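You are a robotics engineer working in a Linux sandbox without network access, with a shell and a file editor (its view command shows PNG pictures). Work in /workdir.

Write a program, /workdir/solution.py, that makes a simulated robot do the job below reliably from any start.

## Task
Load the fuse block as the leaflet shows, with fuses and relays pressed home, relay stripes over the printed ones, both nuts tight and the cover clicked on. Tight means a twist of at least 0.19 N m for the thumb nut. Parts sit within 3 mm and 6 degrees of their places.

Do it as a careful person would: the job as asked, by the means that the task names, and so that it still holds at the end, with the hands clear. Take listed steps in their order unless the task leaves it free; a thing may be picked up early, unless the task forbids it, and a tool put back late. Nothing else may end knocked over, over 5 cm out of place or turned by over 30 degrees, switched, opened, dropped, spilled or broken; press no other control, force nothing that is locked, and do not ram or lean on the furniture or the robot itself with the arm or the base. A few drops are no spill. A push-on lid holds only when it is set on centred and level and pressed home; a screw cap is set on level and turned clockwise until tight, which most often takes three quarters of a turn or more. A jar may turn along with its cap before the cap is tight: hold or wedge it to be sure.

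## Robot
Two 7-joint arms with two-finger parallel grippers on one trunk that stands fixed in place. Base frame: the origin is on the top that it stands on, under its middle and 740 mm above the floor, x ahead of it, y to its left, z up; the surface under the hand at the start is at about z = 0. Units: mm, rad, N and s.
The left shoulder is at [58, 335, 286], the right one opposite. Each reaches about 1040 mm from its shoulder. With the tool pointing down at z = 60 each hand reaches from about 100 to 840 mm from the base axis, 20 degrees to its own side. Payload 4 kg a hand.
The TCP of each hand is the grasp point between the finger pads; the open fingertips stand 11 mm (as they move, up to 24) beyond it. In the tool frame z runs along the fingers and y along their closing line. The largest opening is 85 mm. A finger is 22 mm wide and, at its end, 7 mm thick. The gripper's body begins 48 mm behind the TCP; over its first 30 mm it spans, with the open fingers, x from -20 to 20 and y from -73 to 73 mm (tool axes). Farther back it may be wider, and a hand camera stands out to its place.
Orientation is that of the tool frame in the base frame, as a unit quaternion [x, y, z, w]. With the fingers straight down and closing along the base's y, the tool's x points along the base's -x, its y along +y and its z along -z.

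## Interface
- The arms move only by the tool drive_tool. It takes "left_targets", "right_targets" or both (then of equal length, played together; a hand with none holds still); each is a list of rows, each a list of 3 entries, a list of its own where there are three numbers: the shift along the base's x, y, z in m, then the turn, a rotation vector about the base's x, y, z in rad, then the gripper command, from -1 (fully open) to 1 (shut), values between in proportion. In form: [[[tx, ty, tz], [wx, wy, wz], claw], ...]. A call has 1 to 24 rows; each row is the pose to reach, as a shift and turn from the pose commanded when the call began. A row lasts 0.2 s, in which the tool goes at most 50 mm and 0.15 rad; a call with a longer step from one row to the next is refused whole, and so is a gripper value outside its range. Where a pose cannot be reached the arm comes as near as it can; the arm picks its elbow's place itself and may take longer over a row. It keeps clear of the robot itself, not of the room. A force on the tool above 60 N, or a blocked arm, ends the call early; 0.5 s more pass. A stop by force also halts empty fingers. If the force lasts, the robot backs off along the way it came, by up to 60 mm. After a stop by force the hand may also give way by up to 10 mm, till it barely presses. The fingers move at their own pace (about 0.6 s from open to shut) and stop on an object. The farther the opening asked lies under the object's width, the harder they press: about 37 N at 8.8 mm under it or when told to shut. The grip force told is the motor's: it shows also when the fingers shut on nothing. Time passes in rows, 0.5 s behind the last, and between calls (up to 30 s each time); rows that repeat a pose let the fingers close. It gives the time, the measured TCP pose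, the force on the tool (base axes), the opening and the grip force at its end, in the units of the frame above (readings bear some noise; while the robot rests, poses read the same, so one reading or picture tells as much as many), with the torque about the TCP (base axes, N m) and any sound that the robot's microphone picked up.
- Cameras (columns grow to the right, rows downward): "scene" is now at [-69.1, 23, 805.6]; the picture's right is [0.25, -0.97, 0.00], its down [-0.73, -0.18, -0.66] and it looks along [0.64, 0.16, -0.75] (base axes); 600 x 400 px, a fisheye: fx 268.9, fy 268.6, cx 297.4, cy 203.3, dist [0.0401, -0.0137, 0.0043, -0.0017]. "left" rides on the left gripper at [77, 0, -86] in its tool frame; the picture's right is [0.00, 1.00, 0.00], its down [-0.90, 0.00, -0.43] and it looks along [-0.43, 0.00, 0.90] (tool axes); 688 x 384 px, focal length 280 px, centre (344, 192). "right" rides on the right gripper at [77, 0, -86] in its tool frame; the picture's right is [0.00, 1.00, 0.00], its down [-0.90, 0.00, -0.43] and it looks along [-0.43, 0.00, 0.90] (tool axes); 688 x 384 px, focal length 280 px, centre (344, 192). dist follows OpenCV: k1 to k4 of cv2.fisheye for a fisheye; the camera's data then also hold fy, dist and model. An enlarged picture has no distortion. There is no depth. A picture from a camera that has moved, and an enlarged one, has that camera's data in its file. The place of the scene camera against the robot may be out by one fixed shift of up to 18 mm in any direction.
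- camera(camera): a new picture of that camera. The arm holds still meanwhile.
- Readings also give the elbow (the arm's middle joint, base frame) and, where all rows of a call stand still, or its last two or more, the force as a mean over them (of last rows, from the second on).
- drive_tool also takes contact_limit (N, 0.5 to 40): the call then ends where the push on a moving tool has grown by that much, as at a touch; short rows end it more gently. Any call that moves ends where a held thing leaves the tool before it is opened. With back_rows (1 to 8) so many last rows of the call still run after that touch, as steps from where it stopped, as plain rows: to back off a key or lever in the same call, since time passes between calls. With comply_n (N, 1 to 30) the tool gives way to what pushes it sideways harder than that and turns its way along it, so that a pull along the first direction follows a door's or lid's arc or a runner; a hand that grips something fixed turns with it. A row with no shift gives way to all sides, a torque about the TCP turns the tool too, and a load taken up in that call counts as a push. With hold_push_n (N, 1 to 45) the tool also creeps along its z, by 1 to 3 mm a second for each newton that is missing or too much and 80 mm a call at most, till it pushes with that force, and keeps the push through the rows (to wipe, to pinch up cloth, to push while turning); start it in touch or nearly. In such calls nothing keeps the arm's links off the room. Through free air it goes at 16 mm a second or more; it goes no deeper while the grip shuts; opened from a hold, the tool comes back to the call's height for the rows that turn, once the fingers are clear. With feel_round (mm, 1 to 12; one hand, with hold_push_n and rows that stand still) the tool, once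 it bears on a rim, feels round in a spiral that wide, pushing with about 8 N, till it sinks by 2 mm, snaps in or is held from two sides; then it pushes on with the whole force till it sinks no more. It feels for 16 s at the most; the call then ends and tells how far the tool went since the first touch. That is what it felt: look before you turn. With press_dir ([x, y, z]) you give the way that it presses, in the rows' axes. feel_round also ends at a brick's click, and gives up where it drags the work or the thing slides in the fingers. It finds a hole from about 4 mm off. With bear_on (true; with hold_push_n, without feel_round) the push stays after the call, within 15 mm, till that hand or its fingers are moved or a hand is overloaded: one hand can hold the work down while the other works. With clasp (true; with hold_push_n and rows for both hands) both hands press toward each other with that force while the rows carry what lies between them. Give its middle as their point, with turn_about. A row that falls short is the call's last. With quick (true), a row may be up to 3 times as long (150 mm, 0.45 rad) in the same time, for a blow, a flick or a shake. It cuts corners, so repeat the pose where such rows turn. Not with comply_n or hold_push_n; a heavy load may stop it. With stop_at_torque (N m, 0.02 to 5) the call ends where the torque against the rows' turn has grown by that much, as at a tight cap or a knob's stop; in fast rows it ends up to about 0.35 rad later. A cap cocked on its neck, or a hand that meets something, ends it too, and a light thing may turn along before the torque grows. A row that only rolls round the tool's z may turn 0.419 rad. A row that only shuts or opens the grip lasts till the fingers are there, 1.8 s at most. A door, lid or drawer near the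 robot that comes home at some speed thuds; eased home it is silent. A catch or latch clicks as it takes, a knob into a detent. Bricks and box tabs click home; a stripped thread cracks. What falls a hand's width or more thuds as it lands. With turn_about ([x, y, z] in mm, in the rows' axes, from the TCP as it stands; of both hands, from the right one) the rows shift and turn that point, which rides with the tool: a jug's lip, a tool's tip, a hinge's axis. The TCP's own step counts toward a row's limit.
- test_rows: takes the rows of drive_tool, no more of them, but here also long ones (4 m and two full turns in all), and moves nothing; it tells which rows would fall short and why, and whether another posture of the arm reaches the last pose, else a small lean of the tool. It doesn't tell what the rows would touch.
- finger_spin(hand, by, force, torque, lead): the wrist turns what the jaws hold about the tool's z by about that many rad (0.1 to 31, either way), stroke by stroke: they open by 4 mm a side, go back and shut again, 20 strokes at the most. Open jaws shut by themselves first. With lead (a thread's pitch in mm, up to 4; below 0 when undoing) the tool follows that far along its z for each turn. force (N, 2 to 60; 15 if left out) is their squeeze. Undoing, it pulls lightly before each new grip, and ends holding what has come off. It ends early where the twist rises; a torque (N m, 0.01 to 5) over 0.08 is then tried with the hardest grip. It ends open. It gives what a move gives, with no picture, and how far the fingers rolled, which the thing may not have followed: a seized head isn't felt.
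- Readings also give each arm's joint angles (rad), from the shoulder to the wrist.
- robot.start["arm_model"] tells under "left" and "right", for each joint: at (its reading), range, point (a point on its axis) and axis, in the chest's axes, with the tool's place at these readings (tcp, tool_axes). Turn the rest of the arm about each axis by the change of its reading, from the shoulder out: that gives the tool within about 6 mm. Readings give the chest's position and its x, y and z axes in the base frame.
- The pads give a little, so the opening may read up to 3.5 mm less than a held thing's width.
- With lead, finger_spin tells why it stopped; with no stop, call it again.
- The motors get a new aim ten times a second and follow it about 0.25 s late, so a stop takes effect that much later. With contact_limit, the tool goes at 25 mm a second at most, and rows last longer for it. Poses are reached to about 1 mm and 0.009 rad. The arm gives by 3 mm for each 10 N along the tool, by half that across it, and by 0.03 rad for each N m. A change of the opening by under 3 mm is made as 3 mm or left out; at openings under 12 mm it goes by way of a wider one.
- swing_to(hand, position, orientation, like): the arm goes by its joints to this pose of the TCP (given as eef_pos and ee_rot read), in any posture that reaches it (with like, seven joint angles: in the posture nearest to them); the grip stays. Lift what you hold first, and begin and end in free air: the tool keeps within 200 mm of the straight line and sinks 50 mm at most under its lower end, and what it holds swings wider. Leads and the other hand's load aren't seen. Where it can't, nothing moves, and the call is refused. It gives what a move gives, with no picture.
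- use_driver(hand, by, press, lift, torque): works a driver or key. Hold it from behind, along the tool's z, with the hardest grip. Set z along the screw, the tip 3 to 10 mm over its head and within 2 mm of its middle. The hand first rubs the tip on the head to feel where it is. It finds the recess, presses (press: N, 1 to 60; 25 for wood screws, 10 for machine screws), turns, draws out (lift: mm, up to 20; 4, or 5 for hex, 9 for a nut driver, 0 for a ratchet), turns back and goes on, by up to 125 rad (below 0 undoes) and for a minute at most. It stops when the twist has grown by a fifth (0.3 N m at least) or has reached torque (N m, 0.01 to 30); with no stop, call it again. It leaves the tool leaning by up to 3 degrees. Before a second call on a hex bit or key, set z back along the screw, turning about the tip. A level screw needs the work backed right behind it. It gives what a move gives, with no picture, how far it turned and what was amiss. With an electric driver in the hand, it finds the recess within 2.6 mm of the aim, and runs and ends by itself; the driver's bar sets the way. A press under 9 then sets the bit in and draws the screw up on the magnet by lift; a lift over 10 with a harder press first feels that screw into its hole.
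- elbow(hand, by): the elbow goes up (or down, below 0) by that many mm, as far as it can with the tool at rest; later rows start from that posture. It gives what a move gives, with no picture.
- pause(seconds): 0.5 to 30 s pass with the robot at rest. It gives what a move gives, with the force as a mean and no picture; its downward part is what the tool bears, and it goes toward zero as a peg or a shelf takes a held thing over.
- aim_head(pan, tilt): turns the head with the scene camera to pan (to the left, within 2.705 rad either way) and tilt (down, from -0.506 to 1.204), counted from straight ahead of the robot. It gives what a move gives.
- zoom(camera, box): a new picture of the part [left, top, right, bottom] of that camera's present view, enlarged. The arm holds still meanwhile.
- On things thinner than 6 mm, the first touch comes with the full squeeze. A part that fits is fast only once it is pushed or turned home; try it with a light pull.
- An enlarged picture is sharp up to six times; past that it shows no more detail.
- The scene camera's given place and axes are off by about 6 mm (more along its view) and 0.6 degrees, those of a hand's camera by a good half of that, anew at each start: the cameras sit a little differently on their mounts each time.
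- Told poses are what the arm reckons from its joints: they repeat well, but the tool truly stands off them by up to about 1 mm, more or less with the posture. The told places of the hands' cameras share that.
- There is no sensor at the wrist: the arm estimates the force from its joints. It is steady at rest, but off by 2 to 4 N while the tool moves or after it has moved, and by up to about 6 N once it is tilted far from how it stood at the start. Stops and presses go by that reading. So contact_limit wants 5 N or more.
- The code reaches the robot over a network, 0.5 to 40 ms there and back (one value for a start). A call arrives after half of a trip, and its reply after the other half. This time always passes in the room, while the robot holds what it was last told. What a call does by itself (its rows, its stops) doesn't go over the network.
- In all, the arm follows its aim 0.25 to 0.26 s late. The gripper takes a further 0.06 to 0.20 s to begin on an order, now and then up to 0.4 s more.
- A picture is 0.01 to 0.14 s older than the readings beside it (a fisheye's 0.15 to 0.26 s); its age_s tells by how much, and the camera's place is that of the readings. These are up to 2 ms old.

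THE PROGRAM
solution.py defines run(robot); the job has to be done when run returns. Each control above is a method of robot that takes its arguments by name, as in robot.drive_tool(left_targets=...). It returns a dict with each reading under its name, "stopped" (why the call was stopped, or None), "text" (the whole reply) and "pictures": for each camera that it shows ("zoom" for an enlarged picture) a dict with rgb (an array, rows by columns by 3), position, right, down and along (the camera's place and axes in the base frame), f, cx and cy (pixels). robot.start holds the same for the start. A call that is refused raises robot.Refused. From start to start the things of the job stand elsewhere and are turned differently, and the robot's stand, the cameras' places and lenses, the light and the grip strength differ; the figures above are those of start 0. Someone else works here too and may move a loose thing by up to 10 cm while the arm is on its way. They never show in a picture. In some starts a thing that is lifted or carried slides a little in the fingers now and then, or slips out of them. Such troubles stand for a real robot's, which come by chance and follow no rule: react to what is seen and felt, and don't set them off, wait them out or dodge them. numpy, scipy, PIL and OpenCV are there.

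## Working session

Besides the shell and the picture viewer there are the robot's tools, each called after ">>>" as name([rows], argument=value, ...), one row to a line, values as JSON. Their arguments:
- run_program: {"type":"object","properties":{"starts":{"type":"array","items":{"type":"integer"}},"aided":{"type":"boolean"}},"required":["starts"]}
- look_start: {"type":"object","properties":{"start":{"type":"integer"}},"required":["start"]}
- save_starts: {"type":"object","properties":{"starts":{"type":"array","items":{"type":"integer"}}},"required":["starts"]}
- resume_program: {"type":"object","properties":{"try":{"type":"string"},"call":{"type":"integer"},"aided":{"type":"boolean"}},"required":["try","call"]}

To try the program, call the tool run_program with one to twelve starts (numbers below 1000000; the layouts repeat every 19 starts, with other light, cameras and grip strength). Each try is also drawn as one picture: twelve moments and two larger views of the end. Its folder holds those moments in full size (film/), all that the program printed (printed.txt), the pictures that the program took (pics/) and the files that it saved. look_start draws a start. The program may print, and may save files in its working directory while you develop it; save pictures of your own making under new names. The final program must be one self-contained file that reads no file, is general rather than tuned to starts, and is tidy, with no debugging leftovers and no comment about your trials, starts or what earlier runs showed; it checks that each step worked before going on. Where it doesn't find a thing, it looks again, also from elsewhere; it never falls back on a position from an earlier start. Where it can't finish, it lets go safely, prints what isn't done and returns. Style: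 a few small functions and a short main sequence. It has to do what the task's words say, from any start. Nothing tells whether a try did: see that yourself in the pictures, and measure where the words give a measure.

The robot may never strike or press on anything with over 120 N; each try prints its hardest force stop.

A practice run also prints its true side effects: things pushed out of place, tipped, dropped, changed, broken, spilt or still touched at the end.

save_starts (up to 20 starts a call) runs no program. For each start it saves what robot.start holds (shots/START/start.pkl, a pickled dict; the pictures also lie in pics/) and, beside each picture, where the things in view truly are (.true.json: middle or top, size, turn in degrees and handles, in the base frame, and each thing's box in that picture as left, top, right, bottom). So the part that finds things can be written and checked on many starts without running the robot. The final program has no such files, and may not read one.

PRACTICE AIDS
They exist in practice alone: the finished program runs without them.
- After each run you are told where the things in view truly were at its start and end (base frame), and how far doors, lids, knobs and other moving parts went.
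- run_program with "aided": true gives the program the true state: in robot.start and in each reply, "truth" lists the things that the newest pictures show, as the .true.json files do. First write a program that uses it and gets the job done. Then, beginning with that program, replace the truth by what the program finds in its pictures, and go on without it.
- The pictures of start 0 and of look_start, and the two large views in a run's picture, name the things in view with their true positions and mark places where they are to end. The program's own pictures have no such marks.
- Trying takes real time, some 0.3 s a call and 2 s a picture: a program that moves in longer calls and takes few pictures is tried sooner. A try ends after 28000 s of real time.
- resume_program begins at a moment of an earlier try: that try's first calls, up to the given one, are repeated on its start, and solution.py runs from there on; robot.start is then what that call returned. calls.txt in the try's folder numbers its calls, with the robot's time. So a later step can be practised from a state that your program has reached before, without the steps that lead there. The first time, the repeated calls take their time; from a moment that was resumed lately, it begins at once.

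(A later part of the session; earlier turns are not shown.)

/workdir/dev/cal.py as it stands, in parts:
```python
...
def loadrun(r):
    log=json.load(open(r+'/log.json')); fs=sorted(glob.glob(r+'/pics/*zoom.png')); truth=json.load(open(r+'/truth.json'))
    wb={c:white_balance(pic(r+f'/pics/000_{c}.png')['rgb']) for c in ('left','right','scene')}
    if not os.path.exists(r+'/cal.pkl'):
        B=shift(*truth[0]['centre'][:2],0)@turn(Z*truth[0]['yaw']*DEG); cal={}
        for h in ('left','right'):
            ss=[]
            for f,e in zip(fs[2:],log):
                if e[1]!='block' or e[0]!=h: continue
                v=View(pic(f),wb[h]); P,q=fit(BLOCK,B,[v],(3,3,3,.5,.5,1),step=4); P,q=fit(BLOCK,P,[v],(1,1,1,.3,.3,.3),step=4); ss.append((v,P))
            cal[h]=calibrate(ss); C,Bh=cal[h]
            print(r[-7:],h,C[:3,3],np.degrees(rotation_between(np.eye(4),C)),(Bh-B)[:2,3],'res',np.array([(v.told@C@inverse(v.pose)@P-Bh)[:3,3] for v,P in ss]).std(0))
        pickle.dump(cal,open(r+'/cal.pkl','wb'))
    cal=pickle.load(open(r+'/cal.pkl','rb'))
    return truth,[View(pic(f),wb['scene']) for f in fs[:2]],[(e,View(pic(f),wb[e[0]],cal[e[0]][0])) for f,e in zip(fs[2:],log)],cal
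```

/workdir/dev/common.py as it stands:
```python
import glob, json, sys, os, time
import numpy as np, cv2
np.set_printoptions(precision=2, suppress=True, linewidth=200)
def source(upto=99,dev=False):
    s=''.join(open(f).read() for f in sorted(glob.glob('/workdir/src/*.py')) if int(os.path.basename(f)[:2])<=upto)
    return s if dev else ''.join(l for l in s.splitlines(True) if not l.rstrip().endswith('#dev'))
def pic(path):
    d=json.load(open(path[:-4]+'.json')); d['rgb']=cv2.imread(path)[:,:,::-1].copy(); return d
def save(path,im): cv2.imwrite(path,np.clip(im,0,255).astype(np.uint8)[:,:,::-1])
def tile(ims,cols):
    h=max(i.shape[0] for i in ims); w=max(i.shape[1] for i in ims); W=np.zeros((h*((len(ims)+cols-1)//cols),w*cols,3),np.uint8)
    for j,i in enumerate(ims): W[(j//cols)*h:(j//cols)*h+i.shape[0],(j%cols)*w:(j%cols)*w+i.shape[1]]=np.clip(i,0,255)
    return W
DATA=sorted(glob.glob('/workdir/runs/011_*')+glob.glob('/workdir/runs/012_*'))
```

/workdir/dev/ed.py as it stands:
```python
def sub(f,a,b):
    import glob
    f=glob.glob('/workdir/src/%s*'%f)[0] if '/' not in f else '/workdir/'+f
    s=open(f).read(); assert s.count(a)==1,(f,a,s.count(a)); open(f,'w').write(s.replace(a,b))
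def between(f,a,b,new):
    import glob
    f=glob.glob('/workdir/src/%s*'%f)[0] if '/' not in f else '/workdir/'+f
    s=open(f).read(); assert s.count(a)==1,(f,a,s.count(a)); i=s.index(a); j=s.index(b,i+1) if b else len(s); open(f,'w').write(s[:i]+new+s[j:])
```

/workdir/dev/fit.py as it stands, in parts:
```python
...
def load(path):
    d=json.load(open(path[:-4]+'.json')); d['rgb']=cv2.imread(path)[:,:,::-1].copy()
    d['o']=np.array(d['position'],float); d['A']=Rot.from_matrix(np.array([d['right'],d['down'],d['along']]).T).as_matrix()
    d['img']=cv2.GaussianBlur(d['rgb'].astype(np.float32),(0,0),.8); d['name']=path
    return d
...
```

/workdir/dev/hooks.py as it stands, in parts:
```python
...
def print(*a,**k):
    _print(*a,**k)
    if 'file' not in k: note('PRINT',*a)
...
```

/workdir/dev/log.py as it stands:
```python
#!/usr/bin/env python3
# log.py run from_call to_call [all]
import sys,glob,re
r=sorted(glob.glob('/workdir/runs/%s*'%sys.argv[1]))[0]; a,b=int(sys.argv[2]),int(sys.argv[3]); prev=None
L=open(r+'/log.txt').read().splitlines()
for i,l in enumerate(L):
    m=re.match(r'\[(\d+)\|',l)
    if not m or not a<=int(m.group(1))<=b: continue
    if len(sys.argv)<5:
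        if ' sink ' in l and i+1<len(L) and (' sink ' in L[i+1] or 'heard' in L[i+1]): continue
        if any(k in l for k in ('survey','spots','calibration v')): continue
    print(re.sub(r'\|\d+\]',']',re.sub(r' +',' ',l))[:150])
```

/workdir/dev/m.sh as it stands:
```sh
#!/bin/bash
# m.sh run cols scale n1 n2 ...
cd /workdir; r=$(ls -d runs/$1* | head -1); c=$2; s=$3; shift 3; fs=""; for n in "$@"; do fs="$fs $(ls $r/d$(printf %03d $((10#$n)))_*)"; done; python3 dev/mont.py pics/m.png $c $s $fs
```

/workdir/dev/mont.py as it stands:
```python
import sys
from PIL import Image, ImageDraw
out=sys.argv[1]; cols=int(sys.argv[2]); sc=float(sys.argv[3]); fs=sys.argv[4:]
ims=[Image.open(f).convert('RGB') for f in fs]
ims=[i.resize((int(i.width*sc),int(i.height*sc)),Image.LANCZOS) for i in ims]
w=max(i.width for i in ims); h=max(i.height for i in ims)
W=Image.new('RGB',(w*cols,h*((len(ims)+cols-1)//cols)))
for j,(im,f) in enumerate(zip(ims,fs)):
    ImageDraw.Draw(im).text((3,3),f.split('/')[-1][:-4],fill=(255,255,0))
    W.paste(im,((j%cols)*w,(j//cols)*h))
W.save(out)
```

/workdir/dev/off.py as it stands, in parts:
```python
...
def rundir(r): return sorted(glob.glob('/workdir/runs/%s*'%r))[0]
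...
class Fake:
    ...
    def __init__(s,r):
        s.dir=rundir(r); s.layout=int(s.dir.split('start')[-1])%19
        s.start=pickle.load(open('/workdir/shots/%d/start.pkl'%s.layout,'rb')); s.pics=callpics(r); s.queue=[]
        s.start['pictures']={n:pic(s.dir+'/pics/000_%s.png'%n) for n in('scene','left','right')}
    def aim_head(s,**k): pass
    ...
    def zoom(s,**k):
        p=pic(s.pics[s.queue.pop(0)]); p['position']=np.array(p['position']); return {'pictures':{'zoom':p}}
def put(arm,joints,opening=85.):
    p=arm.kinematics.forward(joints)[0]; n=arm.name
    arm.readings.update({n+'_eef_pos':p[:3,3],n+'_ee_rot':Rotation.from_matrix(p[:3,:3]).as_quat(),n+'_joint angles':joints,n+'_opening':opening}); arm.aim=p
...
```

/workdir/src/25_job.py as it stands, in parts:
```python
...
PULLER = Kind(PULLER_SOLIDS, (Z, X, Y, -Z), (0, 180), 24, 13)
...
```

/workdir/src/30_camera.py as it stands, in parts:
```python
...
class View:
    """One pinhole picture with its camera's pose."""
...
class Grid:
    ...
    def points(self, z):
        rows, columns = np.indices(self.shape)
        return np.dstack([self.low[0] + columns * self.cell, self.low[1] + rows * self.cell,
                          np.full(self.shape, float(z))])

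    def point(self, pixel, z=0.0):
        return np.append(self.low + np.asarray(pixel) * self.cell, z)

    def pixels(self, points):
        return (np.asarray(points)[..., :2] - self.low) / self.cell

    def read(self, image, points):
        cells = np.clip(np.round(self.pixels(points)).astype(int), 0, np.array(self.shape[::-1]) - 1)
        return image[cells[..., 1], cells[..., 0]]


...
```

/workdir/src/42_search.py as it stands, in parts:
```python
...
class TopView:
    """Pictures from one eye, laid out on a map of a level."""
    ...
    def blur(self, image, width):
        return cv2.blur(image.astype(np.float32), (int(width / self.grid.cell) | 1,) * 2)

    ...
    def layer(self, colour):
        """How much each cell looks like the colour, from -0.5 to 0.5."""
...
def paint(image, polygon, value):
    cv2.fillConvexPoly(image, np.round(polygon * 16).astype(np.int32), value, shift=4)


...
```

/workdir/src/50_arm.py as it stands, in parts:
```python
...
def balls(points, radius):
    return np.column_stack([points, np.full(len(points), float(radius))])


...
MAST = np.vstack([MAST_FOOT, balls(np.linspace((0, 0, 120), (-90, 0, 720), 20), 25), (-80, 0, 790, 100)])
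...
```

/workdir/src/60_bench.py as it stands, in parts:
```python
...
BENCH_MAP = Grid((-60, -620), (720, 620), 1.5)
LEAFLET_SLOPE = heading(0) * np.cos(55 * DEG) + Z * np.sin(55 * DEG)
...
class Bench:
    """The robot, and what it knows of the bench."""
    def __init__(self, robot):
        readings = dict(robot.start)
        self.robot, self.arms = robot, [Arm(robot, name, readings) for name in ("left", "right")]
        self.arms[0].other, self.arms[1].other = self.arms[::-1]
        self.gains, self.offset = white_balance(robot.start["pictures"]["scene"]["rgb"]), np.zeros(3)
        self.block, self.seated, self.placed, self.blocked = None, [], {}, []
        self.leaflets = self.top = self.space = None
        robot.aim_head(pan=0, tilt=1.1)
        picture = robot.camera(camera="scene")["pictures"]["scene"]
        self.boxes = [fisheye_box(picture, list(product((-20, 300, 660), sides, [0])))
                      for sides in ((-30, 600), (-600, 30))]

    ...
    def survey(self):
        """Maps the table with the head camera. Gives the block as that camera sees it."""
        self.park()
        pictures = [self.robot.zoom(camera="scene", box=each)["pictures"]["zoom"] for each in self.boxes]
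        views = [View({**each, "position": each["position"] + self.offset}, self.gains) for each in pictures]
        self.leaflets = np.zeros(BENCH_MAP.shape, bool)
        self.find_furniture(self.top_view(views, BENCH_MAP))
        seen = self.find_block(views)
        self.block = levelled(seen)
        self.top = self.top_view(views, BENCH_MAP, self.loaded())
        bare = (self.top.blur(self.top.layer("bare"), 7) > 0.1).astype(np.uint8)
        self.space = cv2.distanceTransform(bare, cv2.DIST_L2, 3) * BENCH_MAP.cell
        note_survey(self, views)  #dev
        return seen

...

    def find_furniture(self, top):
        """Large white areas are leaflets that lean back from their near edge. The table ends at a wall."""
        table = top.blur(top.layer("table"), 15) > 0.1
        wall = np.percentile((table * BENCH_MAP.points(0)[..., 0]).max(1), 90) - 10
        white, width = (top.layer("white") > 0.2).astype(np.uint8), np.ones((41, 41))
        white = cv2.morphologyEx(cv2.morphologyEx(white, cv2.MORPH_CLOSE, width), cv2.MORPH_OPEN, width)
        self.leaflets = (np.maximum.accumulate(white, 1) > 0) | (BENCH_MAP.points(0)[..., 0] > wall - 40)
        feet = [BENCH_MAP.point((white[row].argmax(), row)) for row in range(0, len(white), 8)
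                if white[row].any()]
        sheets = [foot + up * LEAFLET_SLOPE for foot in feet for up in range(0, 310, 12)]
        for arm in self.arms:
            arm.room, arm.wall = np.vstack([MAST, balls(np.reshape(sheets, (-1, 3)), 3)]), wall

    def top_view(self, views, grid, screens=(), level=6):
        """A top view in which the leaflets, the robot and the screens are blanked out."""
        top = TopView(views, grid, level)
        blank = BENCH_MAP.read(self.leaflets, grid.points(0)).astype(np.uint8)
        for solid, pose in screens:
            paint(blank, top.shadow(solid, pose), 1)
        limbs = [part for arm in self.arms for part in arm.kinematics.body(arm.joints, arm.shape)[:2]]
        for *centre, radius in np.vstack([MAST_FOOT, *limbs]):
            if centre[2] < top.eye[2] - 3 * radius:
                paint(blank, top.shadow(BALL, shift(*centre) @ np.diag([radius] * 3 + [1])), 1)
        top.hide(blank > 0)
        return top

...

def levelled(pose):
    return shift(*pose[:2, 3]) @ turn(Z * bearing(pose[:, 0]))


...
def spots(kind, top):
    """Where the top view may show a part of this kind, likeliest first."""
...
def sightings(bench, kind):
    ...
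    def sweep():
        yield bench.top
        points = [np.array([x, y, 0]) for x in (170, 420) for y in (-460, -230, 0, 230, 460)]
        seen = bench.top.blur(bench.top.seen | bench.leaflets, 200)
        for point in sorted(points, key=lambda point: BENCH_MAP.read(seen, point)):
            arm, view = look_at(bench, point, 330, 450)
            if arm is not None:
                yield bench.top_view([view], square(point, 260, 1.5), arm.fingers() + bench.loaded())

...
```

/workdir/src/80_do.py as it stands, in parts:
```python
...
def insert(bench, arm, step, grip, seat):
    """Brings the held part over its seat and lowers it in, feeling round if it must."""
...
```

```bash
cd /workdir; cp solution.py /tmp/sol_keep.py; cat > solution.py <<'E'
def run(robot):
    def go(n,rows,**k):
        r=robot.drive_tool(left_targets=[[[0,0,0],[0,0,0],1.0]]*rows,**k); print(n,rows,r['time_s'],r['left_eef_pos'],r['left_ft_force'],[l for l in r['text'].splitlines() if 'heard' in l or 'stopped' in l])
    print(robot.start['left_eef_pos'],robot.start['left_ft_force'])
    go(26,2,hold_push_n=26); go(26,10,hold_push_n=26); go(30,10,hold_push_n=30); go(36,10,hold_push_n=36); go(40,10,hold_push_n=40); go(45,10,hold_push_n=45)
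E
```

```text
(no output)
```

>>> resume_program(try="028_start1", call=281)

```text
start 1: the program ran to its end; ended at 492 s after 6 calls; force stops 0; side effects: blade fuse is still touched; picture: runs/029_start1/film.png
truly, at the start (base frame, mm): fuse block middle [323.0, -55.0, 23.0], turned -88.0 degrees; main fuse link middle [346.0, -286.0, 8.0], turned -161.0 degrees; fuse puller middle [474.0, -247.0, 19.0], turned 60.0 degrees; yellow fuse middle [254.0, 303.0, 5.0], turned 122.0 degrees; red fuse middle [122.0, 162.0, 5.0], turned 165.0 degrees; green fuse middle [185.0, 1.0, 5.0], turned -8.0 degrees; blue fuse middle [495.0, 240.0, 5.0], turned -37.0 degrees; yellow fuse middle [179.0, 59.0, 5.0], turned -162.0 degrees; orange fuse middle [450.0, 305.0, 5.0], turned 56.0 degrees; green fuse middle [480.0, 178.0, 5.0], turned 104.0 degrees; red fuse middle [106.0, 29.0, 5.0], turned -168.0 degrees; blue fuse middle [326.0, 307.0, 5.0], turned -112.0 degrees; relay middle [265.0, -280.0, 14.0], turned 58.0 degrees; relay middle [171.0, -345.0, 14.0], turned 159.0 degrees; relay middle [342.0, -383.0, 14.0], turned 22.0 degrees; thumb nut middle [491.0, -111.0, 7.0], turned 77.0 degrees
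truly, at the end (base frame, mm): fuse block middle [322.0, -55.0, 23.0], turned -88.0 degrees; main fuse link middle [346.0, -286.0, 8.0], turned -161.0 degrees; fuse puller middle [474.0, -247.0, 19.0], turned 60.0 degrees; yellow fuse middle [288.0, 36.0, 27.0], turned 92.0 degrees; green fuse middle [185.0, 1.0, 5.0], turned -8.0 degrees; blue fuse middle [645.0, 137.0, 8.0], turned -9.0 degrees; yellow fuse middle [179.0, 59.0, 5.0], turned -162.0 degrees; orange fuse middle [450.0, 305.0, 5.0], turned 56.0 degrees; green fuse middle [289.0, -4.0, 27.0], turned -88.0 degrees; red fuse middle [106.0, 29.0, 5.0], turned -168.0 degrees; blue fuse middle [290.0, -25.0, 26.0], turned 92.0 degrees; relay middle [265.0, -280.0, 14.0], turned 58.0 degrees; relay middle [171.0, -345.0, 14.0], turned 159.0 degrees; relay middle [342.0, -383.0, 14.0], turned 22.0 degrees; thumb nut middle [491.0, -111.0, 7.0], turned 77.0 degrees; thumb nut middle [196.0, -76.0, 7.0], turned 22.0 degrees
[289.3, -23.3, 72.3] [0.5, -0.8, 1.7]
26 2 479.2 [289.1, -24.2, 71.4] [-2.8, 4.1, 21.3] []
26 10 481.7 [289.5, -24.2, 67.1] [-2.7, 3.8, 25.5] ['heard: snap']
30 10 484.2 [289.5, -24.4, 67.0] [-3.3, 4.7, 29.7] []
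36 10 486.7 [289.6, -24.7, 67.0] [-4.3, 6.3, 36.4] []
40 10 489.2 [289.6, -25.0, 67.0] [-5.1, 7.5, 40.8] []
45 10 491.7 [289.6, -25.2, 67.0] [-5.6, 8.3, 45.0] []
```

```bash
cd /workdir; dev/log.py 028_start3 179 260 | cut -c1-130; dev/log.py 028_start3 513 540| cut -c1-130;  dev/log.py 028_start6 779 890| cut -c1-130; sed -n '203,209p;240,247p' runs/028_start3/calls.txt
```

```text
[183] examine d026 q 0.96 at [380.7 108.7 4.6] up [1. 0. 0.] 468.35 0.8529501 0
[183] PLAN green fuse 3 left w 30.0 m 6 z [ 0. -0. -1.] landing None
[186] pick d027 q 0.77 at [380.7 109.3 4.7] up [1. 0. 0.] 1 [ 1. 0. -0.]
[199] in hand d028 q 0.69 at [501.2 301.8 137. ] up [0. 0. 1.] [-1.1 -0.9 -0.2 0.2 1.3 0.6]
[208] call right swing_to heard: thud | stopped (right hand): the held thing left the tool; the commanded pose is now the measured
[208] PRINT green fuse 3 stopped (right hand): the held thing left the tool; the commanded pose
[219] examine d030 q 0.85 at [502. 154.2 4.6] up [1. 0. 0.] 467.59 0.834676 0
[222] examine d031 q 0.96 at [421.9 334.8 4.6] up [1. 0. 0.] 468.29 0.8458156 0
[222] PLAN green fuse 3 left w 30.0 m 6 z [ 0. -0. -1.] landing None
[225] pick d032 q 0.65 at [421.5 335.3 4.7] up [1. 0. 0.] 1 [ 1. 0. -0.]
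[237] in hand d033 q 0.7 at [501.4 302.5 136.1] up [0. 0. 1.] [-1.4 -1. -0.8 -0. 1.3 0.5]
[246] call right swing_to stopped (right hand): the held thing left the tool; the commanded pose is now the measured one
[246] PRINT green fuse 3 stopped (right hand): the held thing left the tool; the commanded pose
[257] examine d035 q 0.93 at [349. -68.9 4.6] up [1. 0. 0.] 465.67 0.8468176 0
[257] PLAN green fuse 3 right w 30.0 m 6 z [ 0. 0. -1.] landing None
[260] pick d036 q 0.8 at [348.8 -68.5 4.6] up [1. 0. 0.] 1 [ 1. -0. -0.]
[516] examine d072 q 0.99 at [409.9 98.9 4.6] up [1. 0. 0.] 329.03 0.59715724 0
[516] PLAN orange fuse 6 left w 30.0 m 6 z [ 0. 0. -1.] landing None
[519] pick d073 q 0.72 at [410.1 99.2 4.7] up [1. 0. 0.] 1 [ 1. 0. -0.]
[526] call left swing_to heard: thud | stopped (left hand): the held thing left the tool; the commanded pose is now the measured o
[526] PRINT orange fuse 6 stopped (left hand): the held thing left the tool; the commanded pose 
[535] examine d075 q 0.99 at [514.4 385.7 4.6] up [1. 0. 0.] 344.15 0.6104631 0
[535] PLAN orange fuse 6 left w 30.0 m 6 z [-0. -0. -1.] landing None
[538] pick d076 q 0.82 at [514.3 386.1 4.8] up [1. 0. 0.] 1 [ 1. -0. -0.]
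[782] examine d128 q 0.83 at [ 266. -319.9 13.9] up [1. 0. 0.] 527.56 0.7787369 0
[789] examine d129 q 0.75 at [ 155.4 -212.9 13.8] up [1. 0. 0.] 585.68 0.87259203 0
[789] PRINT relay 2 no such part is within reach
[800] examine d131 q 0.77 at [ 266.1 -320.1 13.9] up [1. 0. 0.] 526.17 0.7813704 0
[800] PLAN relay 2 left w 38.01 m 6 z [ 0. -0. -1.] landing (array([ 200., -333., 14.]), array([1., 0., 0.]))
[806] pick d132 q 0.66 at [ 264.3 -319.3 13.6] up [1. 0. 0.] 1 [ 1. -0. 0.]
[825] examine d134 q 0.77 at [ 200.3 -321.7 13.8] up [1. 0. 0.] 527.97 0.7951285 0
[825] PLAN relay 2 left w 38.01 m 6 z [ 0. -0. -1.] landing (array([ 239., -269., 14.]), array([1., 0., 0.]))
[832] pick d135 q 0.76 at [ 197.9 -321.4 13.7] up [1. 0. 0.] 1 [ 1. 0. -0.01]
[837] call left swing_to heard: thud | stopped (left hand): the held thing left the tool; the commanded pose is now the measured o
[837] PRINT relay 2 stopped (left hand): the held thing left the tool; the commanded pose 
[849] examine d137 q 0.73 at [ 155.2 -212.8 13.8] up [1. 0. 0.] 581.21 0.86003613 0
[849] PLAN relay 2 left w 27.7 m 6 z [-0. -0. -1.] landing None
[852] pick d138 q 0.77 at [ 155.1 -212.8 13.8] up [1. 0. 0.] 1 [ 1. -0. -0.]
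[856] PRINT relay 2 no clear way
[858] swing refused
[860] call left drive_tool left hand out of reach, approached as far as the arm can: row 2 (row 2: the arm would meet the other ar
[861] call left drive_tool left hand out of reach, approached as far as the arm can: row 1 (row 1: the arm would meet the robot's 
[870] examine d140 q 0.7 at [ 270.8 -204.9 13.9] up [0. 1. 0.] 520.19 0.7974078 0
[870] PLAN relay 2 right w 38.01 m 6 z [-0. 0. -1.] landing (array([ 97., -80., 14.]), array([0., 1., 0.]))
[873] pick d141 q 0.59 at [ 270.5 -204.1 13.6] up [0. 1. 0.] 1 [-0. 1. 0.]
[880] call right drive_tool stopped in row 11 (right hand): CONTACT
203 385.0 s drive_tool
204 386.3 s drive_tool
205 387.2 s drive_tool
206 393.7 s swing_to
207 394.4 s drive_tool
208 396.8 s swing_to
209 398.1 s drive_tool
240 454.3 s drive_tool
241 455.7 s drive_tool
242 457.0 s drive_tool
243 457.9 s drive_tool
244 464.4 s swing_to
245 465.1 s drive_tool
246 472.8 s swing_to
247 474.1 s drive_tool
```

```bash
cd /workdir; dev/log.py 028_start7 1616 1830 all | grep -v "call " | cut -c1-140; dev/log.py 028_start1 1808 1840 all | cut -c1-140;  dev/log.py 028_start3 1875 1903 all | cut -c1-140
```

```text
[1616] survey d160 [335.8 -25.9 0. -0. -0. -93.7] cpu 65.37
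[1620] block d161 q 0.78 [-0.2 -1.2 1.5 0.2 0.3 0.3]
[1620] seated d162 q 0.78 at [ 359. -119.5 37.3] up [0. 0. 1.] [ 0. 0. -6.7 0. 0. 0. ]
[1622] block d163 q 0.83 [0. 0. 0.5 0.2 0.4 0.1]
[1627] twist 26 0.13 0.01 [ 0.3 -0.4 -1.8] stopped in row 2 (left hand): the torque grew by the amount asked; the commanded pose is now the 
[1628] probe 23 0.16 [-2.2 3.3 10. ]
[1629] probe 20 0.26 [-1.4 2. 7.8]
[1630] probe 17 0.17 [-1.2 2.6 7.9]
[1631] probe 14 0.08 [-1.3 1.2 7.4]
[1637] twist 26 -0.01 0.07 [-1.2 0.4 0.2] stopped in row 2 (left hand): the torque grew by the amount asked; the commanded pose is now the m
[1638] probe 23 0.11 [-2.7 2.2 10.2]
[1639] probe 20 0.07 [-2.1 2.6 9.9]
[1640] probe 17 0.19 [-2.4 3.2 10.6]
[1641] probe 14 0.24 [-2.6 1.3 6.8]
[1647] twist 25 0.04 0.05 [ 0.6 0.6 -0.8] stopped in row 2 (left hand): the torque grew by the amount asked; the commanded pose is now the m
[1648] probe 22 0.21 [-3. 5. 9.9]
[1649] probe 19 0.11 [-3.7 4. 10.4]
[1650] probe 16 0.21 [-1.8 2.6 9.4]
[1651] probe 13 0.1 [-3.2 3.3 9.6]
[1657] twist 25 -0.09 -0.13 [-0.6 -0.5 -0.5] stopped in row 2 (left hand): the torque grew by the amount asked; the commanded pose is now th
[1658] probe 22 0.26 [-1.9 2.6 8.4]
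[1664] twist 24 -0.06 -0.12 [ 0.1 1. -0.3] stopped in row 2 (left hand): the torque grew by the amount asked; the commanded pose is now the 
[1665] probe 21 0.28 [-1.2 2. 8.8]
[1669] block d164 q 0.83 [-3.5 -0.5 -0.2 -0.1 0.1 -1.5]
[1669] seated d165 q 0.83 at [ 356.3 -116.9 37. ] up [0. 0. 1.] [ 0. -0. -6.6 -0. 0. 0. ]
[1675] survey d166 [334.9 -22.5 0. -0. -0. -95.2] cpu 67.34
[1675] spots 353/0.64@556,-279 333/0.62@550,-277 329/0.66@549,-275 327/0.49@517,-198 225/0.35@515,-147 224/0.48@69,-588
[1678] examine d167 q 0.23 at [ 592.1 -268.4 6. ] up [1. 0. 0.] 343.38 0.7962498 0
[1681] examine d168 q 0.26 at [ 549.7 -268.3 6. ] up [1. 0. 0.] 339.28 0.7632741 0
[1684] examine d169 q 0.32 at [ 517.4 -246.8 9. ] up [0. 1. 0.] 69.12 0.2138511 0
[1689] spots 249/0.43@0,593 248/0.44@4,592 200/0.32@-12,603 198/0.30@343,662 85/0.14@294,617 6/0.01@303,711
[1692] examine d170 q 0.24 at [ 35.2 629.4 14.9] up [1. 0. 0.] 255.01 0.54524684 9
[1695] examine d171 q 0.14 at [ -3.9 639.7 27.5] up [1. 0. 0.] 394.64 0.69149774 22
[1699] examine d172 q 0.42 at [367.3 656.3 47.1] up [0. 0. 1.] 51.49 0.19879636 22
[1704] spots -10/-0.02@-63,-435 -12/-0.02@-63,-409
[1709] spots 439/0.67@645,177 341/0.58@586,168 341/0.56@592,169 209/0.39@516,-183 188/0.34@513,-216 154/0.28@513,-186
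[1715] examine d173 q 0.08 at [631.5 153.3 15.2] up [1. 0. 0.] 18.23 0.038781922 9
[1718] examine d174 q 0.56 at [538.7 144.7 9. ] up [0. 1. 0.] 23.41 0.072898485 0
[1723] examine d175 q 0.39 at [ 517.4 -233.4 9. ] up [0. 1. 0.] 38.2 0.11698382 0
[1729] spots 134/0.22@-86,-67 72/0.11@-90,86
[1729] PRINT fuse puller no clear way
[1736] survey d176 [334.9 -22.5 0. -0. -0. -95.3] cpu 74.08
[1736] spots 343/0.63@555,-279 329/0.49@517,-198 328/0.66@549,-275 321/0.58@561,-280 226/0.48@69,-588 225/0.35@515,-147
[1739] examine d177 q 0.22 at [ 589.6 -266.8 28.5] up [1. 0. 0.] 430.12 0.807733 22
[1742] examine d178 q 0.26 at [ 515.5 -246.6 9. ] up [0. 1. 0.] 66.45 0.19806531 0
[1745] examine d179 q 0.3 at [ 558.9 -248.5 28.4] up [1. 0. 0.] 404.04 0.73528594 22
[1751] spots 257/0.41@-6,606 240/0.37@343,662 184/0.31@-22,605 133/0.24@4,592 100/0.18@292,617 32/0.05@307,742
[1754] examine d180 q 0.09 at [ 2.2 643.4 28. ] up [1. 0. 0.] 401.29 0.6956551 22
[1758] examine d181 q 0.62 at [366.8 656.7 34. ] up [0. 0. 1.] 76.29 0.33491027 9
[1761] examine d182 q 0.0 at [-24. 618.5 6. ] up [1. 0. 0.] 197.79 0.42272678 0
[1764] examine d183 q 0.0 at [ 3. 605. 6.] up [1. 0. 0.] 145.76 0.31810743 0
[1770] spots -9/-0.02@-63,-424 -10/-0.02@-63,-405 -11/-0.03@-63,-451 -15/-0.02@-63,-603
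[1775] spots 432/0.64@629,159 379/0.62@589,171 376/0.64@584,169 219/0.37@556,157 183/0.35@513,-183 178/0.34@513,-149
[1781] examine d184 q 0.21 at [641.2 157.1 9. ] up [0. 1. 0.] 8.84 0.027981834 0
[1784] examine d185 q 0.46 at [541.6 146.5 9. ] up [0. 1. 0.] 56.1 0.16917941 0
[1787] examine d186 q 0.46 at [556.6 152.6 9. ] up [0. 1. 0.] 102.37 0.30323607 0
[1790] spots 142/0.22@-88,-63 77/0.12@-90,87 65/0.10@-89,-56
[1790] PRINT fuse puller no clear way
[1797] survey d187 [334.7 -22.5 0. -0. -0. -95.3] cpu 81.1
[1797] spots 347/0.64@552,-276 327/0.49@516,-198 326/0.60@558,-277 324/0.66@547,-273 231/0.49@69,-588 225/0.49@66,-581
[1800] examine d188 q 0.22 at [ 586.4 -265.6 28.4] up [1. 0. 0.] 427.66 0.80312616 22
[1803] examine d189 q 0.82 at [ 484.8 -215.2 25.5] up [0. 0. 1.] 113.28 0.4442355 0
[1803] PLAN fuse puller right w 18.0 m 6 z [-0. -0. -1.] landing None
[1806] pick d190 q 0.69 at [ 485.1 -215. 25.4] up [0. 0. 1.] 1 [-0. -0. 1.]
[1813] block d191 q 0.94 [-0.7 2.1 0.1 0.1 -0.3 -0. ]
[1813] in hand d192 q 0.55 at [ 295.5 -118.2 83.5] up [0. 0. 1.] [-1.3 -1.2 0.2 -0.5 0.5 0. ]
[1816] touch -0.53 [-0.48 -0.43 -0.53] [0. 0.1 0. ]
[1816] pressed 0 [-0.78 -1.66 -0.72] [0. 0.1 0. ]
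[1819] block d193 q 0.98 [ 0.1 -0.1 -0.3 0.1 0. -0.1]
[1819] seated d194 q 0.85 at [ 296.8 -116.8 30.8] up [0. 0. 1.] [-0. 0.1 -1.8 -0. -0. -0. ]
[1825] survey d195 [334.1 -22.4 0. -0. -0. -95.2] cpu 84.18
[1825] spots 2410/0.36@472,-48
[1829] examine d196 q 0.87 at [463.1 -49.2 15. ] up [0. 0. 1.] 2681.49 0.5436819 0
[1829] PLAN cover right w 41.0 m 6 z [ 0. -0. -1.] landing None
[1808] survey d199 [344.5 -67.1 0. 0. 0. -87. ] cpu 77.75
[1808] spots 363/0.70@576,-243 354/0.54@536,-200 338/0.64@582,-244 258/0.40@534,-168 239/0.38@531,-147 233/0.36@534,-140
[1811] examine d200 q 0.32 at [ 611.8 -244.3 29.4] up [1. 0. 0.] 429.26 0.78769726 22
[1814] examine d201 q 0.42 at [ 563. -240.1 6. ] up [1. 0. 0.] 297.17 0.65089345 0
[1817] examine d202 q 0.25 at [ 534.8 -218.8 9. ] up [0. 1. 0.] 68.53 0.20522724 0
[1821] spots 38/0.06@-58,-420 -12/-0.02@-63,-600 -38/-0.08@-70,-544
[1826] spots 227/0.36@345,663 202/0.37@13,601 107/0.16@-64,321 104/0.15@-62,361 8/0.01@-64,351 -12/-0.02@-92,539
[1829] examine d203 q 0.77 at [372.6 658.9 49.4] up [0. 0. 1.] 92.75 0.3559132 22
[1829] PLAN fuse puller left w 18.0 m 6 z [-0.04 -0.02 -1. ] landing None
[1834] pick d204 q 0.43 at [369.6 653.7 52.8] up [0. 0. 1.] 2 [0.05 0.04 1. ]
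[1834] PRINT fuse puller the part is no longer there
[1840] survey d205 [344.7 -67. 0. 0. 0. -87. ] cpu 81.64
[1840] spots 363/0.70@576,-243 353/0.54@536,-200 338/0.64@582,-244 260/0.40@534,-168 239/0.37@531,-147 235/0.36@534,-140
[1875] survey d251 [243.1 -6.9 0. 0. 0. 86.2] cpu 156.15
[1875] spots 586/0.79@539,-616 532/0.70@549,-582 344/0.69@573,-187 317/0.63@579,-189 317/0.63@540,-180 260/0.39@537,-186
[1878] examine d252 q 0.35 at [ 536. -601.4 9. ] up [0. 1. 0.] 258.13 0.7536637 0
[1881] examine d253 q 0.39 at [ 537.4 -597.5 6. ] up [1. 0. 0.] 218.08 0.4890809 0
[1885] examine d254 q 0.24 at [ 598.4 -198.3 6. ] up [1. 0. 0.] 332.51 0.7292579 0
[1889] spots
[1894] spots 147/0.21@345,716 53/0.09@331,670 30/0.04@-66,303
[1897] examine d255 q 0.56 at [357. 710.7 35.7] up [0. 0. 1.] 102.06 0.36592433 9
[1897] PLAN fuse puller left w 18.0 m 6 z [ 0.01 0. -1. ] landing None
[1902] pick d256 q 0.3 at [358.3 710.3 38.5] up [0. 0. 1.] 2 [0.08 0.01 1. ]
[1902] PRINT fuse puller the part is no longer there
```

```bash
cd /workdir; ls -d runs/00* runs/01[0-3]* | tr '\n' ' '; echo; ls runs/011_start1 runs/011_start1/pics 2>/dev/null| head -30 | tr '\n' ' '; cat dev/collect.py | head -40; dev/m.sh 028_start7 3 0.7 189 190 192 194 167 187
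```

```text
runs/002_start1 runs/003_start0 runs/004_start0 runs/005_start1 runs/005_start2 runs/005_start3 runs/005_start4 runs/005_start5 runs/005_start6 runs/006_start0 runs/007_start0 runs/008_start0 runs/009_start0 runs/010_start0 runs/011_start19 runs/012_start12 runs/012_start14 runs/012_start15 runs/012_start17 runs/012_start2 runs/012_start3 runs/012_start7 runs/012_start9 runs/013_start0 
import json
def run(robot):
    rd=dict(robot.start); arms=[Arm(robot,n,rd) for n in ('left','right')]
    def go(a,T):
        q=a.kinematics.solve(T)
        if q is None: return False
        a.follow(joint_path(a.joints,q)); a.line(T)
        return True
    def park(a): go(a,frame((300,a.side*560,320),-Z,heading(a.side*-.5)))
    for a in arms: park(a)
    r=robot.aim_head(pan=0,tilt=1.1)
    pic=robot.camera(camera='scene')['pictures']['scene']; T=frame(pic['position'],pic['along'],np.array(pic['right']))
    for y0,y1 in ((-30,600),(-600,30)):
        q=place(inverse(T),[(x,y,0) for x in (-20,300,660) for y in (y0,y1)])
        uv=unit(q[:,:2])*np.arctan2(length(q[:,:2]),q[:,2])[:,None]*pic['f']+(pic['cx'],pic['cy'])
        r=robot.zoom(camera='scene',box=np.append(uv.min(0),uv.max(0)).tolist())
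    truth=r['truth']; json.dump(truth,open('truth.json','w'))
    b=truth[0]; c=np.array(b['centre'])*[1,1,0]+[0,0,20]; log=[]
    def best(a,c,d,az0,sl):
        for k in (0,1,-1,2,-2,3,-3,4,-4,5,-5,6):
            T=viewpoint(c,d,az0+k*.4,sl)
            if a.kinematics.solve(T) is not None: return T
    for a in arms:
        az=np.arctan2(*(c-a.kinematics.foot)[1::-1])
        for da,sl in ((-2,25),(0,25),(2,25),(1,5)):
            T=best(a,c,250,az+da,sl*DEG)
            if T is not None and go(a,T): a.look(c,190); log.append((a.name,'block',c.tolist(),a.pose.tolist()))
        seen=set()
        for t in truth[1:]:
            c2=np.array(t['centre'],float)
            if (c2[1]>0)!=(a.side>0) or (t['name'] in seen and t['name']!='relay' and t['tilt']>80) or length((c2-a.kinematics.foot)[:2])<200: continue
            seen.add(t['name'])
            T=best(a,c2,230,np.arctan2(*(c2-a.kinematics.foot)[1::-1])+2.2,5*DEG)
            if T is not None and go(a,T): a.look(c2,130); log.append((a.name,t['name'],c2.tolist(),a.pose.tolist()))
        if a.side>0:
            c2=np.array([480,b['centre'][1]*.7,25]); T=best(a,c2,260,2.0,10*DEG)
            if T is not None and go(a,T): a.look(c2,220); log.append((a.name,'cover',c2.tolist(),a.pose.tolist()))
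        park(a)
    json.dump(log,open('log.json','w'))
```

View /workdir/pics/m.png

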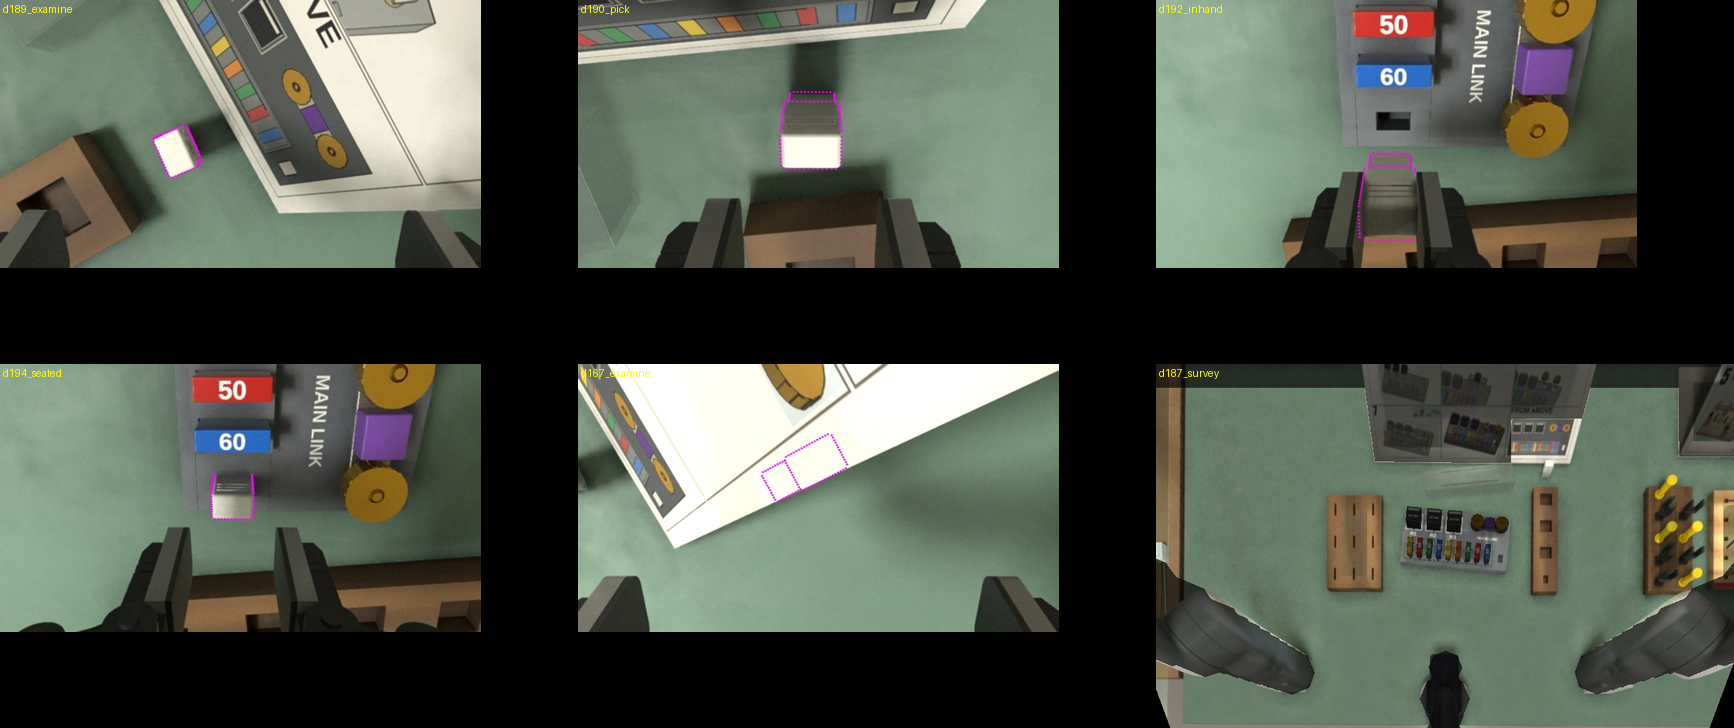

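```bash
cd /workdir; PYTHONPATH=dev python3 - <<'E'
from ed import *
between('60','    def find_furniture','    def top_view','''    def find_furniture(self, views):
        """Finds the green table, the wall behind it, and the white leaflets that lean back from it."""
        self.off_limits = np.zeros(BENCH_MAP.shape, bool)
        top, x = self.top_view(views, BENCH_MAP), BENCH_MAP.points(0)[..., 0]
        green = opened(top.blur(top.layer("table"), 5) > 0.1, (13, 13))
        far_end = (green * x).max(1, keepdims=True)
        wall = np.percentile(far_end, 90) - 6
        leaflets = opened(np.maximum.accumulate((top.layer("white") > 0.2) & (x > far_end), 1), (41, 1))
        table = np.zeros(BENCH_MAP.shape, np.uint8)
        paint(table, cv2.convexHull(np.argwhere(green)[:, ::-1].astype(np.float32))[:, 0], 1)
        table[[0, -1]] = table[:, 0] = 0
        self.off_limits = (table == 0) | leaflets | (x > wall - 40)
        feet = [BENCH_MAP.point((leaflets[row].argmax(), row)) for row in range(0, len(x), 8) if leaflets[row].any()]
        sheets = [foot + up * LEAFLET_SLOPE for foot in feet if foot[0] < wall - 20 for up in range(0, 310, 12)]
        for arm in self.arms:
            arm.room, arm.wall = np.vstack([MAST, balls(np.reshape(sheets, (-1, 3)), 3)]), wall

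''')
sub('60','''        self.leaflets = np.zeros(BENCH_MAP.shape, bool)
        self.find_furniture(self.top_view(views, BENCH_MAP))
''','''        if not self.placed:
            self.find_furniture(views)
''')
sub('60','self.leaflets = self.top','self.off_limits = self.top')
sub('60','BENCH_MAP.read(self.leaflets,','BENCH_MAP.read(self.off_limits,')
sub('60','bench.top.seen | bench.leaflets','bench.top.seen | bench.off_limits')
sub('60','the leaflets, the robot and the screens are blanked out','the robot, the screens and all that is off limits are blanked out')
sub('60','''def levelled(pose):''','''def opened(mask, size):
    """The mask without its parts that are smaller than so many rows and columns."""
    return cv2.morphologyEx(mask.astype(np.uint8), cv2.MORPH_OPEN, np.ones(size)) > 0


def levelled(pose):''')
E
cat > /tmp/a.py <<'E'
import sys; sys.path.insert(0,'dev')
from off import *
ims=[]
for r in ['011_start19','028_start1','012_start2','028_start3','023_start4','028_start6','028_start7','012_start9','012_start12','012_start14','012_start15','012_start17']:
    d=rundir(r); f=Fake.__new__(Fake); f.dir=d; f.layout=int(d.split('start')[-1])%19
    f.start=pickle.load(open('/workdir/shots/%d/start.pkl'%f.layout,'rb')); f.start['pictures']={n:pic(d+'/pics/000_%s.png'%n) for n in('scene','left','right')}
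    z=sorted(glob.glob(d+'/pics/*zoom.png'),key=lambda f:int(os.path.basename(f).split('_')[0])); sc=sorted(glob.glob(d+'/pics/*scene.png'))[-1]
    f.pics={2:sc,3:z[0],4:z[1]}; f.queue=[3,4]; b=Bench(f); b.park=lambda:None
    for a in b.arms: put(a,a.parked)
    b.survey(); vs=[View(pic(p),b.gains) for p in z[:2]]; im=TopView(vs,BENCH_MAP,6).rgb.copy()
    im[b.off_limits]=im[b.off_limits]*(.8,.5,.8)
    for p in b.arms[0].room[len(MAST):]:
        if p[2]<1: cv2.circle(im,tuple(BENCH_MAP.pixels(p[:3]).astype(int).tolist()),3,(255,0,0),-1)
    for p in spots(PULLER,b.top)[:2]: cv2.circle(im,tuple(BENCH_MAP.pixels(p).astype(int).tolist()),18,(255,255,0),2)
    print(r,b.arms[0].wall); ims.append(cv2.resize(np.rot90(im)[:,::-1].copy(),None,fx=.66,fy=.66,interpolation=cv2.INTER_AREA))
save('pics/m.png',tile(ims,3))
E
python3 /tmp/a.py
```

```text
spots 516/0.72@537,-417 513/0.73@526,-439 481/0.71@628,-404 416/0.62@647,-398 259/0.49@291,-44 230/0.43@329,-46
011_start19 712.5
spots 323/0.53@217,-474 312/0.54@191,-442 274/0.46@351,-133 179/0.39@481,-234 61/0.13@325,-144 38/0.08@82,-304
028_start1 712.5
spots 237/0.44@219,-494 236/0.40@232,-515 196/0.43@333,-330 81/0.18@127,359 62/0.11@182,-436 57/0.11@57,528
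012_start2 712.5
spots 515/0.73@525,-450 509/0.72@526,-480 477/0.70@628,-442 429/0.62@647,-435 344/0.58@226,-506 296/0.52@181,-434
028_start3 712.5Traceback (most recent call last):
  File "/tmp/a.py", line 8, in <module>
    f.pics={2:sc,3:z[0],4:z[1]}; f.queue=[3,4]; b=Bench(f); b.park=lambda:None
                   ~^^^
IndexError: list index out of range
```

View /workdir/pics/m.png

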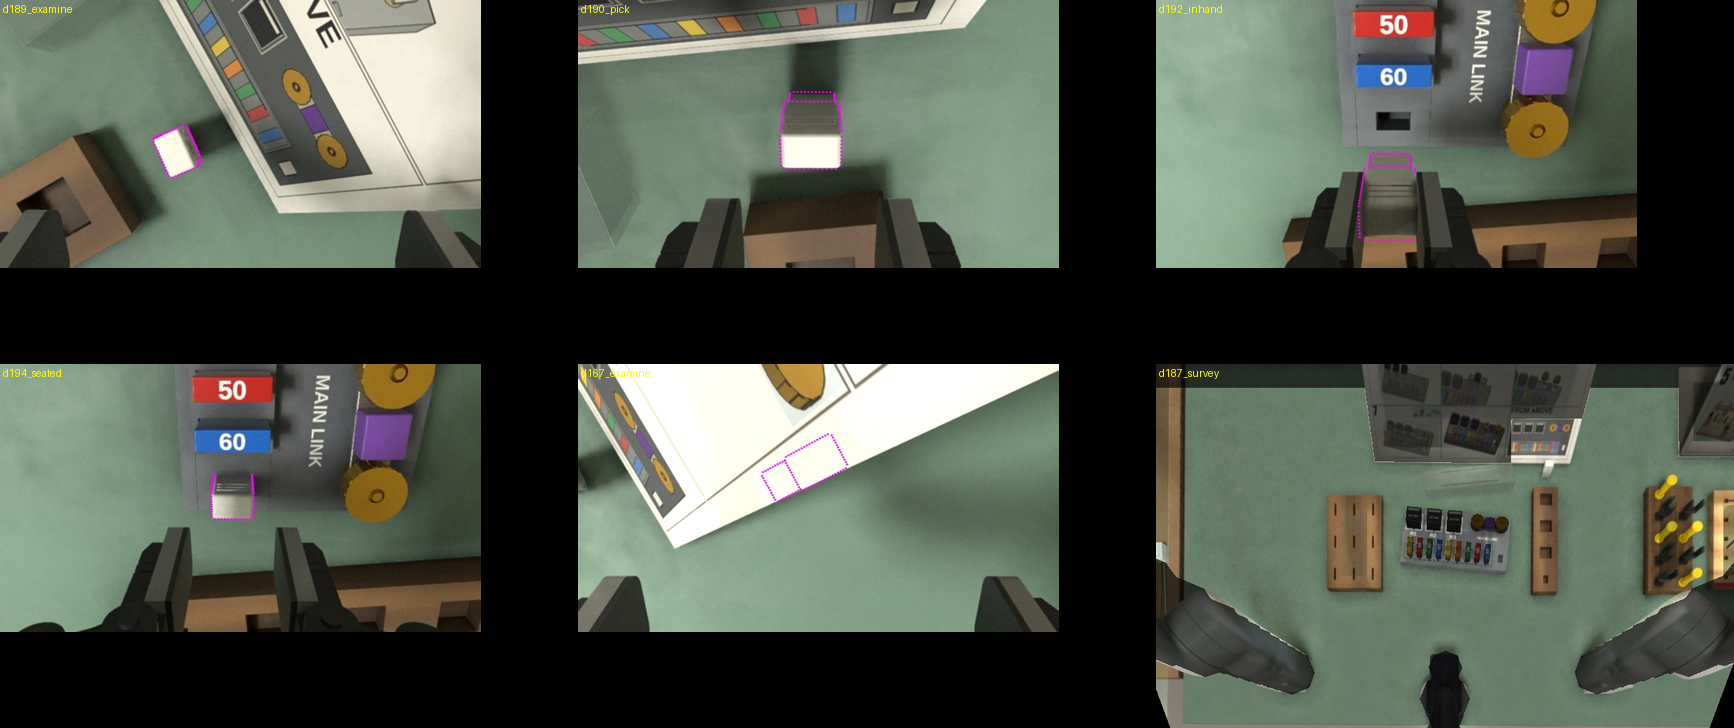

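```bash
cd /workdir; sed -i "s/'023_start4',//" /tmp/a.py; cp /tmp/a.py dev/t16.py; python3 /tmp/a.py | grep -v spots | tr '\n' ' '
```

```text
011_start19 712.5 028_start1 712.5 012_start2 712.5 028_start3 712.5 028_start6 712.5 028_start7 712.5 012_start9 712.5 012_start12 712.5 012_start14 712.5 012_start15 708.0 012_start17 712.5 
```

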